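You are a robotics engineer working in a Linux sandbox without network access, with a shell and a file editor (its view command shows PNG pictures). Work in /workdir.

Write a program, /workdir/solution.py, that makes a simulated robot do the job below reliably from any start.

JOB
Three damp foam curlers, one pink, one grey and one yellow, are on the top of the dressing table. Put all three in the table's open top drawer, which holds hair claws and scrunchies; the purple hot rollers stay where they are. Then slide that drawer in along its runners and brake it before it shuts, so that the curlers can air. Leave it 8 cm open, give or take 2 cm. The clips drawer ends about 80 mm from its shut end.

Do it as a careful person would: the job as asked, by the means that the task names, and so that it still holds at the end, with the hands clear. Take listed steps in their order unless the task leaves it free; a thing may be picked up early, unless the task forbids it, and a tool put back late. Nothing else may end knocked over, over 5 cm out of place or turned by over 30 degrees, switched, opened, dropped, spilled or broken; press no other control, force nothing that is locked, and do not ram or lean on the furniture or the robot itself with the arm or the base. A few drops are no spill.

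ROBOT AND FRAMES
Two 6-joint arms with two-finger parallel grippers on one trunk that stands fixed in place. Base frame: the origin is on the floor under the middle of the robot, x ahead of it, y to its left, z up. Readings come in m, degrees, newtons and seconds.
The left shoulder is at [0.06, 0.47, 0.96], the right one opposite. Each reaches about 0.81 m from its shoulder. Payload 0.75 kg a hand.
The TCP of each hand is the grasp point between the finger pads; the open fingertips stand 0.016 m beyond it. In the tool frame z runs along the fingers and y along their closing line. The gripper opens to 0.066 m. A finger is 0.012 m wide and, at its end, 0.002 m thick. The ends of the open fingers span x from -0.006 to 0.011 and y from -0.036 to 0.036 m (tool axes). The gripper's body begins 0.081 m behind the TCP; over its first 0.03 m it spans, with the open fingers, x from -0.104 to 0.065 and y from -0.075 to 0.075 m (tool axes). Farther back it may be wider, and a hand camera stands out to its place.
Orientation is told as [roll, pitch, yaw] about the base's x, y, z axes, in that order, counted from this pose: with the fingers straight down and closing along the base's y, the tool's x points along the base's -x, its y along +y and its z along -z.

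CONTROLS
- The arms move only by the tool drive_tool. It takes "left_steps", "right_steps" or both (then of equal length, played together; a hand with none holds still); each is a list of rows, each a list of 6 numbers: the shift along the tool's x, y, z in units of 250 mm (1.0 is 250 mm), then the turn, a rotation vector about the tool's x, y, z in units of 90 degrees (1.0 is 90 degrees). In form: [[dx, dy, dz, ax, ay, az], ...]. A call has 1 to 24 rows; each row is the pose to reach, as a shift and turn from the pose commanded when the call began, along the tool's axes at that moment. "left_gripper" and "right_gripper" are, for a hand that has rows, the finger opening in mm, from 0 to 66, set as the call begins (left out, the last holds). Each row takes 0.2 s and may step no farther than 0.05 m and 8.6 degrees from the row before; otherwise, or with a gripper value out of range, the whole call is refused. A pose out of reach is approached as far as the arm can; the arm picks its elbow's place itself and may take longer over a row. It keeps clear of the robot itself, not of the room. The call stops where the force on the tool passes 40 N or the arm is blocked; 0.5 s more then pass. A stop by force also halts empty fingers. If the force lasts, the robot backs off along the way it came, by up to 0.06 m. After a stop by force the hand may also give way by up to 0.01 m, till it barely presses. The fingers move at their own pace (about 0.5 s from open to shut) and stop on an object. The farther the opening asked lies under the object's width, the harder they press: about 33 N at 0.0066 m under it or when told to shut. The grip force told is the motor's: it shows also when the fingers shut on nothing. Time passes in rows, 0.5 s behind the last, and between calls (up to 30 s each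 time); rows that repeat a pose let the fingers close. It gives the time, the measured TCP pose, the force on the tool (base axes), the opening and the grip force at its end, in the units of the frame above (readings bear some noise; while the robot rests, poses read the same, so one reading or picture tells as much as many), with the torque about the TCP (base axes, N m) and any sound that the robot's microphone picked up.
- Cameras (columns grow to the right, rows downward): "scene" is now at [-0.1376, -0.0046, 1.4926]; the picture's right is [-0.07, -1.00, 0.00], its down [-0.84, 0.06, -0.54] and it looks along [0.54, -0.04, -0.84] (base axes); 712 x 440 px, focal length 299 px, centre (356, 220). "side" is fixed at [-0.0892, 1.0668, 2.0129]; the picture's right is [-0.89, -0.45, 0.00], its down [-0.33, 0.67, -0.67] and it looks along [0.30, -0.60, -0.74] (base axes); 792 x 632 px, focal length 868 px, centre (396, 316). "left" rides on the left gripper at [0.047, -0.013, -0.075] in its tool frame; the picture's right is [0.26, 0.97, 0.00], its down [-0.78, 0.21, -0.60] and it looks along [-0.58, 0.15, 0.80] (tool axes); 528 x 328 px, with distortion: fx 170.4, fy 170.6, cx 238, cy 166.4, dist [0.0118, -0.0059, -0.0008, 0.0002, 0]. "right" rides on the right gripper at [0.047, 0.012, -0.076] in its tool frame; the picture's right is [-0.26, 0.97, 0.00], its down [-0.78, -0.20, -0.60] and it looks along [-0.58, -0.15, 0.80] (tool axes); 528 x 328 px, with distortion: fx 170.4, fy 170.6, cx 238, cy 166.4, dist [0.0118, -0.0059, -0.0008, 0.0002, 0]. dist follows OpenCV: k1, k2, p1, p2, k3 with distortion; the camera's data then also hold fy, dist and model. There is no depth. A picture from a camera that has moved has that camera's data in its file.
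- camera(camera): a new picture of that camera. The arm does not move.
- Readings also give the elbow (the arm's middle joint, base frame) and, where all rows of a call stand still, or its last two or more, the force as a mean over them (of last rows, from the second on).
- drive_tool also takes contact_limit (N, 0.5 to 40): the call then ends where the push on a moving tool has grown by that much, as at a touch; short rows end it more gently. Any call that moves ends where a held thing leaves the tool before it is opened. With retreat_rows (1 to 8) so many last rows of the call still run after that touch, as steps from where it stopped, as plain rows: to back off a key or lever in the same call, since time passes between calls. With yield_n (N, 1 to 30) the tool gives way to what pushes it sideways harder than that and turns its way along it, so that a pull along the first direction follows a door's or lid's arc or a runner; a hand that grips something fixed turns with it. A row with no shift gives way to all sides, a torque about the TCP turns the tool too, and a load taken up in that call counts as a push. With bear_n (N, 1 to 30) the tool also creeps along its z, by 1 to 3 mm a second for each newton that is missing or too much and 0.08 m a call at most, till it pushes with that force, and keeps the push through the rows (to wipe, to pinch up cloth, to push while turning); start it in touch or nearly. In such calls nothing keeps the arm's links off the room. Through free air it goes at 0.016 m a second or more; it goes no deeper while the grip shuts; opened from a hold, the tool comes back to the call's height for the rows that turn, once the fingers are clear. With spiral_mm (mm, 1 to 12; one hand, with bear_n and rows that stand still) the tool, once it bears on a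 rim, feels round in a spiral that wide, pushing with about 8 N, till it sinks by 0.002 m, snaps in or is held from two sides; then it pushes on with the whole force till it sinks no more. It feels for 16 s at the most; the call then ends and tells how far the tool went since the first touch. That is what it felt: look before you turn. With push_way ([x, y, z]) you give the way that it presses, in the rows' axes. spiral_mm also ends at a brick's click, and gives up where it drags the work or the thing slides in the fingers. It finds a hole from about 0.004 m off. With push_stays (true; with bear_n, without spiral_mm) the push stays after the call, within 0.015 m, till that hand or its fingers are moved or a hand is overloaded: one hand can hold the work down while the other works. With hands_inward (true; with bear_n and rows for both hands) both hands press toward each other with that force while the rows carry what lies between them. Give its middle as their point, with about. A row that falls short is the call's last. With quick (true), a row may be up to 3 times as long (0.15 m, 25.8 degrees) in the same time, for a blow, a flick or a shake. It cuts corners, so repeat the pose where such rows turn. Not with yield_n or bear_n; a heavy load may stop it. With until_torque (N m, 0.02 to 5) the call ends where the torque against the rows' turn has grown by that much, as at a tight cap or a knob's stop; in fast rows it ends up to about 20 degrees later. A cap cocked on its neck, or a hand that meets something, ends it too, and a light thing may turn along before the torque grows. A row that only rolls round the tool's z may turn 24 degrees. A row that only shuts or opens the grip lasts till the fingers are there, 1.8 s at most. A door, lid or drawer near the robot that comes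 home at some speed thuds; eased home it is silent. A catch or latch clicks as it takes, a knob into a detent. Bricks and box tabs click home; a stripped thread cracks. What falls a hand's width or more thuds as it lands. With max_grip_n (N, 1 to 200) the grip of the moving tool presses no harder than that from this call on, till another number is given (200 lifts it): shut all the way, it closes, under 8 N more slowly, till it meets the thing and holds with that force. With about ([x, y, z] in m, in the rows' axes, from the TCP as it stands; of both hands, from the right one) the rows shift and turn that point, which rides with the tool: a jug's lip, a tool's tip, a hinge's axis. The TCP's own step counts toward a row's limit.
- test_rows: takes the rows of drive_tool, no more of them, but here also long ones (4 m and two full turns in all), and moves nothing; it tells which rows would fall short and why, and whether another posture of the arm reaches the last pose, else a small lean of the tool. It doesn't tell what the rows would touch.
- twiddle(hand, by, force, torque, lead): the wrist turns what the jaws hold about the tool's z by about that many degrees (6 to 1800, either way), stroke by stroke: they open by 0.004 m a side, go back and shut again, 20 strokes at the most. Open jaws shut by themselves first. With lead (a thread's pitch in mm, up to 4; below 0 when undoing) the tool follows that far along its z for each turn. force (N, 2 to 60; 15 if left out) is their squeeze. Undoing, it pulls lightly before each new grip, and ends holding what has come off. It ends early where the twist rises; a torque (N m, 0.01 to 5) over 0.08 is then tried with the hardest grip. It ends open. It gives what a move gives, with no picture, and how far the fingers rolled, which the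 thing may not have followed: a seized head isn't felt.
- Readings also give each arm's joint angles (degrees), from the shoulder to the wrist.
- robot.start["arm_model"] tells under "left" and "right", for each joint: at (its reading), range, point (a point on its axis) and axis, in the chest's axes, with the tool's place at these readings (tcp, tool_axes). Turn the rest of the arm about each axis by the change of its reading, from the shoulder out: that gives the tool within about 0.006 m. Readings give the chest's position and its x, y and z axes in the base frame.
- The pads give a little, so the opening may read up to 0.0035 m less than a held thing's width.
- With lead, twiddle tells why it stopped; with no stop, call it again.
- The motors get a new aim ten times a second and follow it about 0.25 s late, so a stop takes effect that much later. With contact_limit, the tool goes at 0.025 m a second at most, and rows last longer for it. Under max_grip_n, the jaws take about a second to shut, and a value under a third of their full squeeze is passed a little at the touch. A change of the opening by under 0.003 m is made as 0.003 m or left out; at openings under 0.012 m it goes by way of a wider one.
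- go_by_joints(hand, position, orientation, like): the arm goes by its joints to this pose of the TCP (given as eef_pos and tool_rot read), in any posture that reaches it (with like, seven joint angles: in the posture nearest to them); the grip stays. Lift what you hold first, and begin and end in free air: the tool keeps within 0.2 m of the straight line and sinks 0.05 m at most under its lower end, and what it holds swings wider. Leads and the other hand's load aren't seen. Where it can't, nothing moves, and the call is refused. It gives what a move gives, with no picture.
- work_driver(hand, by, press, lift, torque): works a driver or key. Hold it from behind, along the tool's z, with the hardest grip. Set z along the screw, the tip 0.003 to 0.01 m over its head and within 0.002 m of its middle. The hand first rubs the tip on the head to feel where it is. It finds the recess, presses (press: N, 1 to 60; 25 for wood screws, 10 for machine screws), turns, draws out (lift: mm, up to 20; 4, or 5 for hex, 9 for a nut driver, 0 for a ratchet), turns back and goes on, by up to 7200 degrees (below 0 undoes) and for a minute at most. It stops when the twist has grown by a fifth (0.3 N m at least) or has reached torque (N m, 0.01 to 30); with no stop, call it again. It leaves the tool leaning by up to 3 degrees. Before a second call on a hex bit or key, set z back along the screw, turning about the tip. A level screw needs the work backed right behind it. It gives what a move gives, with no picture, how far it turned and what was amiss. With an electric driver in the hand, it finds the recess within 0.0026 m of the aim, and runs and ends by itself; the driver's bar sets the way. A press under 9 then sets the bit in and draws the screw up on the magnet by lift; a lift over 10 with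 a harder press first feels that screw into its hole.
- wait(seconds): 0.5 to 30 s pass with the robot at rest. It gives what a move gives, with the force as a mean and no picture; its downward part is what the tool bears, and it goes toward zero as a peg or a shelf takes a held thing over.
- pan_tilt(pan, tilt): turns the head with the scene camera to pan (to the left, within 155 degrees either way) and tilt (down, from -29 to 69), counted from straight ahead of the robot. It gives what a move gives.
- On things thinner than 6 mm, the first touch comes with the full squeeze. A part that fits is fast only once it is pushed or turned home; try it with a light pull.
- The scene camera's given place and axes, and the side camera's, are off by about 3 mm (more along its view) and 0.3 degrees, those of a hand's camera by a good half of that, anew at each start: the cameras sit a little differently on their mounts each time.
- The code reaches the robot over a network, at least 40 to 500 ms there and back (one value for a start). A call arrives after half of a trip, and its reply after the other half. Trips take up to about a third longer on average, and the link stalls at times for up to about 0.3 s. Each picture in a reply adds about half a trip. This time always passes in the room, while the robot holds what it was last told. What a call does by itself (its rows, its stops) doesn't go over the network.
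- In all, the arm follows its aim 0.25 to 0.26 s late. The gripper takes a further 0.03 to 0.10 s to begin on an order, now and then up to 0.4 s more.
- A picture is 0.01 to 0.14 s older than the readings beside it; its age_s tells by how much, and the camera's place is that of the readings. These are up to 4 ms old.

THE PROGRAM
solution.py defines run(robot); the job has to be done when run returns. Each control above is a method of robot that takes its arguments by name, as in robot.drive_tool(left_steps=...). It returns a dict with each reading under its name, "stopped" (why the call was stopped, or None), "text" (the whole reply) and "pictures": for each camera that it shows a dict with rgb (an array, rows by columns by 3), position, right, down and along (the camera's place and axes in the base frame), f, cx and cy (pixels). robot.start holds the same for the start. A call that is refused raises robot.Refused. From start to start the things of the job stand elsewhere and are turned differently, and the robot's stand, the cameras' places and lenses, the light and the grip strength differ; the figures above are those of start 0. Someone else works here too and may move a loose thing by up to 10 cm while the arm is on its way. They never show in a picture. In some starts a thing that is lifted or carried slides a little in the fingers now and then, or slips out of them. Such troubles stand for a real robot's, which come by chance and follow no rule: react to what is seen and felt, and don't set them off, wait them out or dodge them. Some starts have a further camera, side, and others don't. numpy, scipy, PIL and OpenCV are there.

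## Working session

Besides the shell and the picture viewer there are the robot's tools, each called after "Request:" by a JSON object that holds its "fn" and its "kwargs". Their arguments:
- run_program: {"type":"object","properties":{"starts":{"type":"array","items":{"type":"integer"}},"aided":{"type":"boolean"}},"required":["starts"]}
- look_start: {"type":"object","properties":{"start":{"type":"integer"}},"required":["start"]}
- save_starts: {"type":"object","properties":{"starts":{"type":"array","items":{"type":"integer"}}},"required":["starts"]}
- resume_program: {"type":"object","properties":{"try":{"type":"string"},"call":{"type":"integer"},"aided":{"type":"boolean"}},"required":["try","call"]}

Start 0 reads:
t: 0.0
left_eef_pos: [0.32, 0.7261, 1.0609]
left_tool_rot: [-1.4, 1.5, 0.0]
left_ft_force: [0.0, 0.4, 0.3]
left_ft_torque: [0.01, 0.01, 0.0]
left_opening: 0.066
left_grip_force: 0.1
left_joint angles: [-44.5, 2.4, 0.0, 87.0, -0.1, 92.7, -44.5]
left_elbow: [0.112, 0.521, 1.2571]
right_eef_pos: [0.2717, -0.1026, 1.0719]
right_tool_rot: [-0.7, 0.3, -0.1]
right_ft_force: [-0.1, 0.4, 0.1]
right_ft_torque: [-0.04, 0.02, 0.04]
right_opening: 0.066
right_grip_force: 0.1
right_joint angles: [60.1, 13.7, 0.0, 69.8, 0.0, 97.3, 60.1]
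right_elbow: [0.1241, -0.3582, 1.2371]
chest position: [-0.0002, -0.0, 0.9599]
chest axes: [[1.0, 0.0, 0.0], [0.0, 1.0, 0.0], [0.0, 0.0, 1.0]]
head pan, tilt: [-3.8, 57.4]
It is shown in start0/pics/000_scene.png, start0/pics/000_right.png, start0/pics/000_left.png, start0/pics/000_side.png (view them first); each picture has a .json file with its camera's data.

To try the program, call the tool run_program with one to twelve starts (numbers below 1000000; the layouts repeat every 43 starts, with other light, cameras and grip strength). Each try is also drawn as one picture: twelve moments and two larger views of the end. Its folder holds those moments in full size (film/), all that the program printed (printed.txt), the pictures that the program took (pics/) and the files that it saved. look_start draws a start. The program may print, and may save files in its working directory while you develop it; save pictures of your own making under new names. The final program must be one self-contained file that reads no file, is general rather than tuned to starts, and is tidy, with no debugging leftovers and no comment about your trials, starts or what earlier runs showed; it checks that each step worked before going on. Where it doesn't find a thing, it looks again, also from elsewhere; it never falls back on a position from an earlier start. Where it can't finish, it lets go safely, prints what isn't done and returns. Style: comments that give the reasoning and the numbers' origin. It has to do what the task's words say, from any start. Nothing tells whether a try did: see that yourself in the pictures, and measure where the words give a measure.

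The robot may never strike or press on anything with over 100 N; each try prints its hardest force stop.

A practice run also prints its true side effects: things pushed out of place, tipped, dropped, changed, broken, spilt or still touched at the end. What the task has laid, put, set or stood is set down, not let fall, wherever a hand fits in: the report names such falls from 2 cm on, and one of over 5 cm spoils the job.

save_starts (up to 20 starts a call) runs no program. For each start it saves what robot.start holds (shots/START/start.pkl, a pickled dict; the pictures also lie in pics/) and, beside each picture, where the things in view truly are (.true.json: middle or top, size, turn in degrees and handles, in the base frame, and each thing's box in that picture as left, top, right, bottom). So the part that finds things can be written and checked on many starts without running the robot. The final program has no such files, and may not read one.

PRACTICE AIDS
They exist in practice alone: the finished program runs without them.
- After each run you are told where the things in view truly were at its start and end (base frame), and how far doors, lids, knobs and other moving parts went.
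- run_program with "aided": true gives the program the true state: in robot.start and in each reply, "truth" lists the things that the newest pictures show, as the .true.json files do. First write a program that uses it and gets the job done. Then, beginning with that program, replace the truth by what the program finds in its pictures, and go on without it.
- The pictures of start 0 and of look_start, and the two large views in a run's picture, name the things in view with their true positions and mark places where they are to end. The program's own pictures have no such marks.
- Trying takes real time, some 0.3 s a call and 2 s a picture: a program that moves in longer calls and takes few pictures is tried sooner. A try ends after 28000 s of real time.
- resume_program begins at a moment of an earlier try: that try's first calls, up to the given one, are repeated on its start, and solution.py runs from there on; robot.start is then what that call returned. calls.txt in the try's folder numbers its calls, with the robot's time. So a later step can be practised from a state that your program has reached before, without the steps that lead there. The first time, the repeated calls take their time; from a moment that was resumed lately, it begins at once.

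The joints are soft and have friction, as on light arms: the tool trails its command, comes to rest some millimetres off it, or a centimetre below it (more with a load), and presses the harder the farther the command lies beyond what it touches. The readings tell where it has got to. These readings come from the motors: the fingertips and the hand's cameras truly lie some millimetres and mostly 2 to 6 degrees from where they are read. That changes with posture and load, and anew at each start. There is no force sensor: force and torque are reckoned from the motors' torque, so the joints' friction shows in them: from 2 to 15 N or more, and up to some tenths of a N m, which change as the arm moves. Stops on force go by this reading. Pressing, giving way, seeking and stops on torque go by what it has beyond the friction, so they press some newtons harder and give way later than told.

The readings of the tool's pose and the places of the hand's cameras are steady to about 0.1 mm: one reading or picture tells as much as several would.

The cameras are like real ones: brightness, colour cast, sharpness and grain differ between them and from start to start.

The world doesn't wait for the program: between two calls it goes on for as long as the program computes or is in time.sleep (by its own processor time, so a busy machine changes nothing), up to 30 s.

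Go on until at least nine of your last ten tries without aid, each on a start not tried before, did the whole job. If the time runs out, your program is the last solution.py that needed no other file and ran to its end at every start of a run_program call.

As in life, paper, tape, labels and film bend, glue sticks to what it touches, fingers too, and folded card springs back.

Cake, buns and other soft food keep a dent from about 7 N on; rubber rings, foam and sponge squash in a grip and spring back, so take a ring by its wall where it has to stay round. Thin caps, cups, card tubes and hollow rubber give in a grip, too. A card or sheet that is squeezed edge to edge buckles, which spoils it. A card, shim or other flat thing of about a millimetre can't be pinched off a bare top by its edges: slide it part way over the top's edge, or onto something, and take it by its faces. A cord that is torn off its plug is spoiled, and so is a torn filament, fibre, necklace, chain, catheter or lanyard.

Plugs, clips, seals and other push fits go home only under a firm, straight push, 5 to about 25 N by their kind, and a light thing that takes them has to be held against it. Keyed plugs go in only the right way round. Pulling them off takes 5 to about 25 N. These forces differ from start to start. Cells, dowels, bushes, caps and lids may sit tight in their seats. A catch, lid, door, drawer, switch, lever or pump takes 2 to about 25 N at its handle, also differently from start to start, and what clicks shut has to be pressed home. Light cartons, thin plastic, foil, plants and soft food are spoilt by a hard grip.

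```bash
cd /workdir; ls -laR . | head -50; cat start0/pics/*.json; nproc; python3 -c "import cv2,scipy,numpy;print(cv2.__version__,scipy.__version__,numpy.__version__)"; pip list 2>/dev/null
```

```text
.:
total 16
drwxr-xr-x  4 agent agent 4096 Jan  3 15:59 .
drwxr-xr-x 22 root  root  4096 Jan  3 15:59 ..
drwxr-xr-x  2 agent agent 4096 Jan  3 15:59 pics
drwxr-xr-x  3 agent agent 4096 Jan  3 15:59 start0

./pics:
total 8
drwxr-xr-x 2 agent agent 4096 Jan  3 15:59 .
drwxr-xr-x 4 agent agent 4096 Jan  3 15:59 ..

./start0:
total 12
drwxr-xr-x 3 agent agent 4096 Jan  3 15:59 .
drwxr-xr-x 4 agent agent 4096 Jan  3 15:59 ..
drwxr-xr-x 2 agent agent 4096 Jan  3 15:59 pics

./start0/pics:
total 1620
drwxr-xr-x 2 agent agent   4096 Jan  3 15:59 .
drwxr-xr-x 3 agent agent   4096 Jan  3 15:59 ..
-rw-r--r-- 1 agent agent    276 Jan  1  1970 000_left.json
-rw-r--r-- 1 agent agent 258890 Jan  1  1970 000_left.png
-rw-r--r-- 1 agent agent    279 Jan  1  1970 000_right.json
-rw-r--r-- 1 agent agent 232209 Jan  1  1970 000_right.png
-rw-r--r-- 1 agent agent    200 Jan  1  1970 000_scene.json
-rw-r--r-- 1 agent agent 465937 Jan  1  1970 000_scene.png
-rw-r--r-- 1 agent agent    198 Jan  1  1970 000_side.json
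-rw-r--r-- 1 agent agent 671583 Jan  1  1970 000_side.png
{"position": [0.2756, 0.7146, 1.137], "right": [-0.2585, 0.9659, -0.017], "down": [0.7906, 0.2217, 0.5709], "along": [0.5552, 0.1341, -0.8209], "f": 170.4, "cx": 238.0, "cy": 166.4, "fy": 170.6, "dist": [0.0118, -0.0059, -0.0008, 0.0002, 0], "model": "radial", "age_s": 0.038}{"position": [0.2251, -0.0882, 1.1482], "right": [0.255, 0.9669, -0.0129], "down": [0.7789, -0.1975, 0.5953], "along": [0.5731, -0.1619, -0.8034], "f": 170.4, "cx": 238.0, "cy": 166.4, "fy": 170.6, "dist": [0.0118, -0.0059, -0.0008, 0.0002, 0], "model": "radial", "age_s": 0.048}{"position": [-0.1376, -0.0046, 1.4926], "right": [-0.066, -0.9978, 0.0], "down": [-0.8409, 0.0556, -0.5384], "along": [0.5372, -0.0355, -0.8427], "f": 299.0, "cx": 356.0, "cy": 220.0, "age_s": 0.046}{"position": [-0.0892, 1.0668, 2.0129], "right": [-0.8939, -0.4482, 0.0], "down": [-0.3334, 0.6651, -0.6682], "along": [0.2995, -0.5973, -0.744], "f": 868.2, "cx": 396.0, "cy": 316.0, "age_s": 0.05}2
4.12.0 1.16.1 2.3.5
```

View /workdir/start0/pics/000_scene.png

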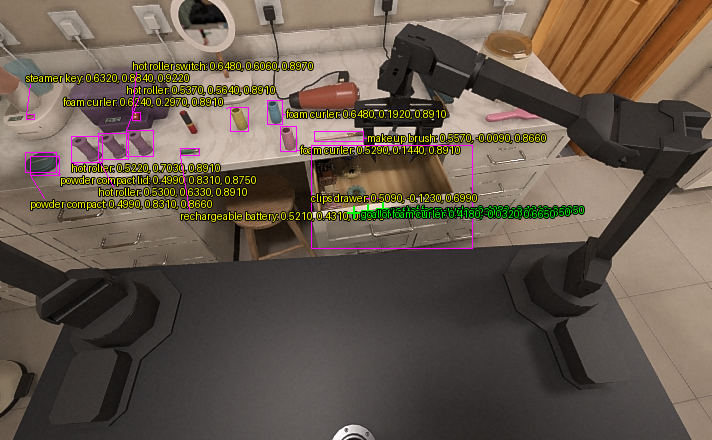

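View /workdir/start0/pics/000_side.png

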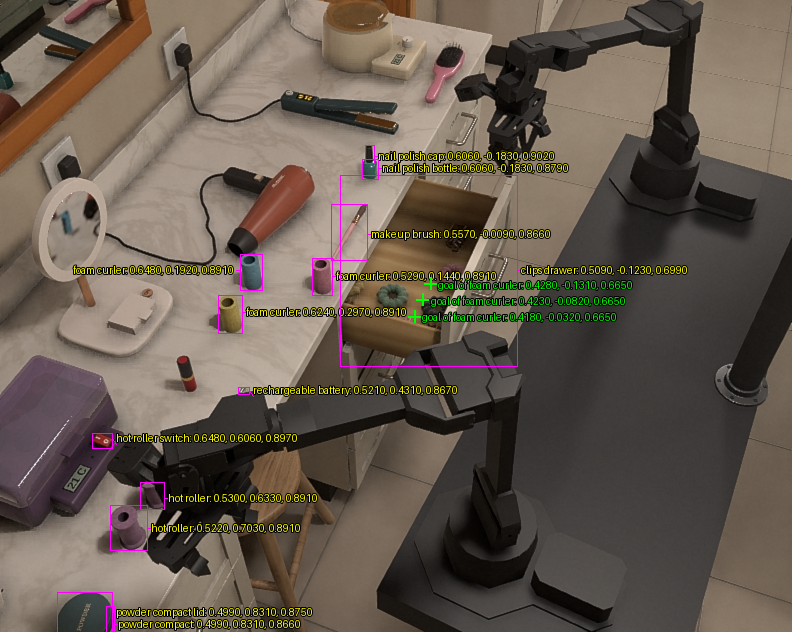

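View /workdir/start0/pics/000_left.png

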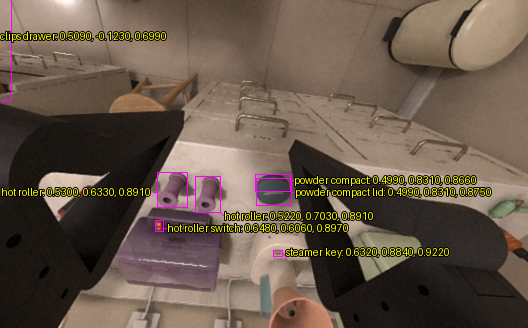

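View /workdir/start0/pics/000_right.png

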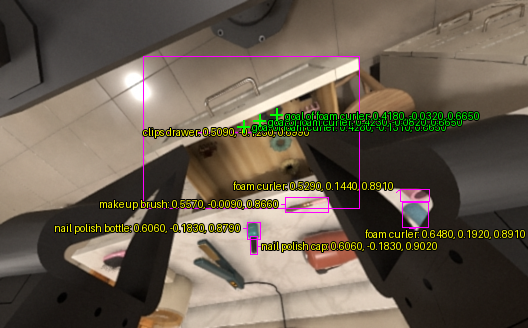

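Request:
{"fn": "save_starts", "kwargs": {"starts": [0,1,2,3,4,5,6,7,8,9,10,11,12,13,14,15,16,17,18,19]}}

```text
shots/0: start.pkl, pics/000_scene.true.json, pics/000_right.true.json, pics/000_left.true.json, pics/000_side.true.json
shots/1: start.pkl, pics/000_scene.true.json, pics/000_right.true.json, pics/000_left.true.json, pics/000_side.true.json
shots/2: start.pkl, pics/000_scene.true.json, pics/000_right.true.json, pics/000_left.true.json, pics/000_side.true.json
shots/3: start.pkl, pics/000_scene.true.json, pics/000_right.true.json, pics/000_left.true.json, pics/000_side.true.json
shots/4: start.pkl, pics/000_scene.true.json, pics/000_right.true.json, pics/000_left.true.json, pics/000_side.true.json
shots/5: start.pkl, pics/000_scene.true.json, pics/000_right.true.json, pics/000_left.true.json, pics/000_side.true.json
shots/6: start.pkl, pics/000_scene.true.json, pics/000_right.true.json, pics/000_left.true.json, pics/000_side.true.json
shots/7: start.pkl, pics/000_scene.true.json, pics/000_right.true.json, pics/000_left.true.json, pics/000_side.true.json
shots/8: start.pkl, pics/000_scene.true.json, pics/000_right.true.json, pics/000_left.true.json, pics/000_side.true.json
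shots/9: start.pkl, pics/000_scene.true.json, pics/000_right.true.json, pics/000_left.true.json, pics/000_side.true.json
shots/10: start.pkl, pics/000_scene.true.json, pics/000_right.true.json, pics/000_left.true.json, pics/000_side.true.json
shots/11: start.pkl, pics/000_scene.true.json, pics/000_right.true.json, pics/000_left.true.json, pics/000_side.true.json
shots/12: start.pkl, pics/000_scene.true.json, pics/000_right.true.json, pics/000_left.true.json, pics/000_side.true.json
shots/13: start.pkl, pics/000_scene.true.json, pics/000_right.true.json, pics/000_left.true.json, pics/000_side.true.json
shots/14: start.pkl, pics/000_scene.true.json, pics/000_right.true.json, pics/000_left.true.json, pics/000_side.true.json
shots/15: start.pkl, pics/000_scene.true.json, pics/000_right.true.json, pics/000_left.true.json, pics/000_side.true.json
shots/16: start.pkl, pics/000_scene.true.json, pics/000_right.true.json, pics/000_left.true.json, pics/000_side.true.json
shots/17: start.pkl, pics/000_scene.true.json, pics/000_right.true.json, pics/000_left.true.json, pics/000_side.true.json
shots/18: start.pkl, pics/000_scene.true.json, pics/000_right.true.json, pics/000_left.true.json, pics/000_side.true.json
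shots/19: start.pkl, pics/000_scene.true.json, pics/000_right.true.json, pics/000_left.true.json, pics/000_side.true.json
```

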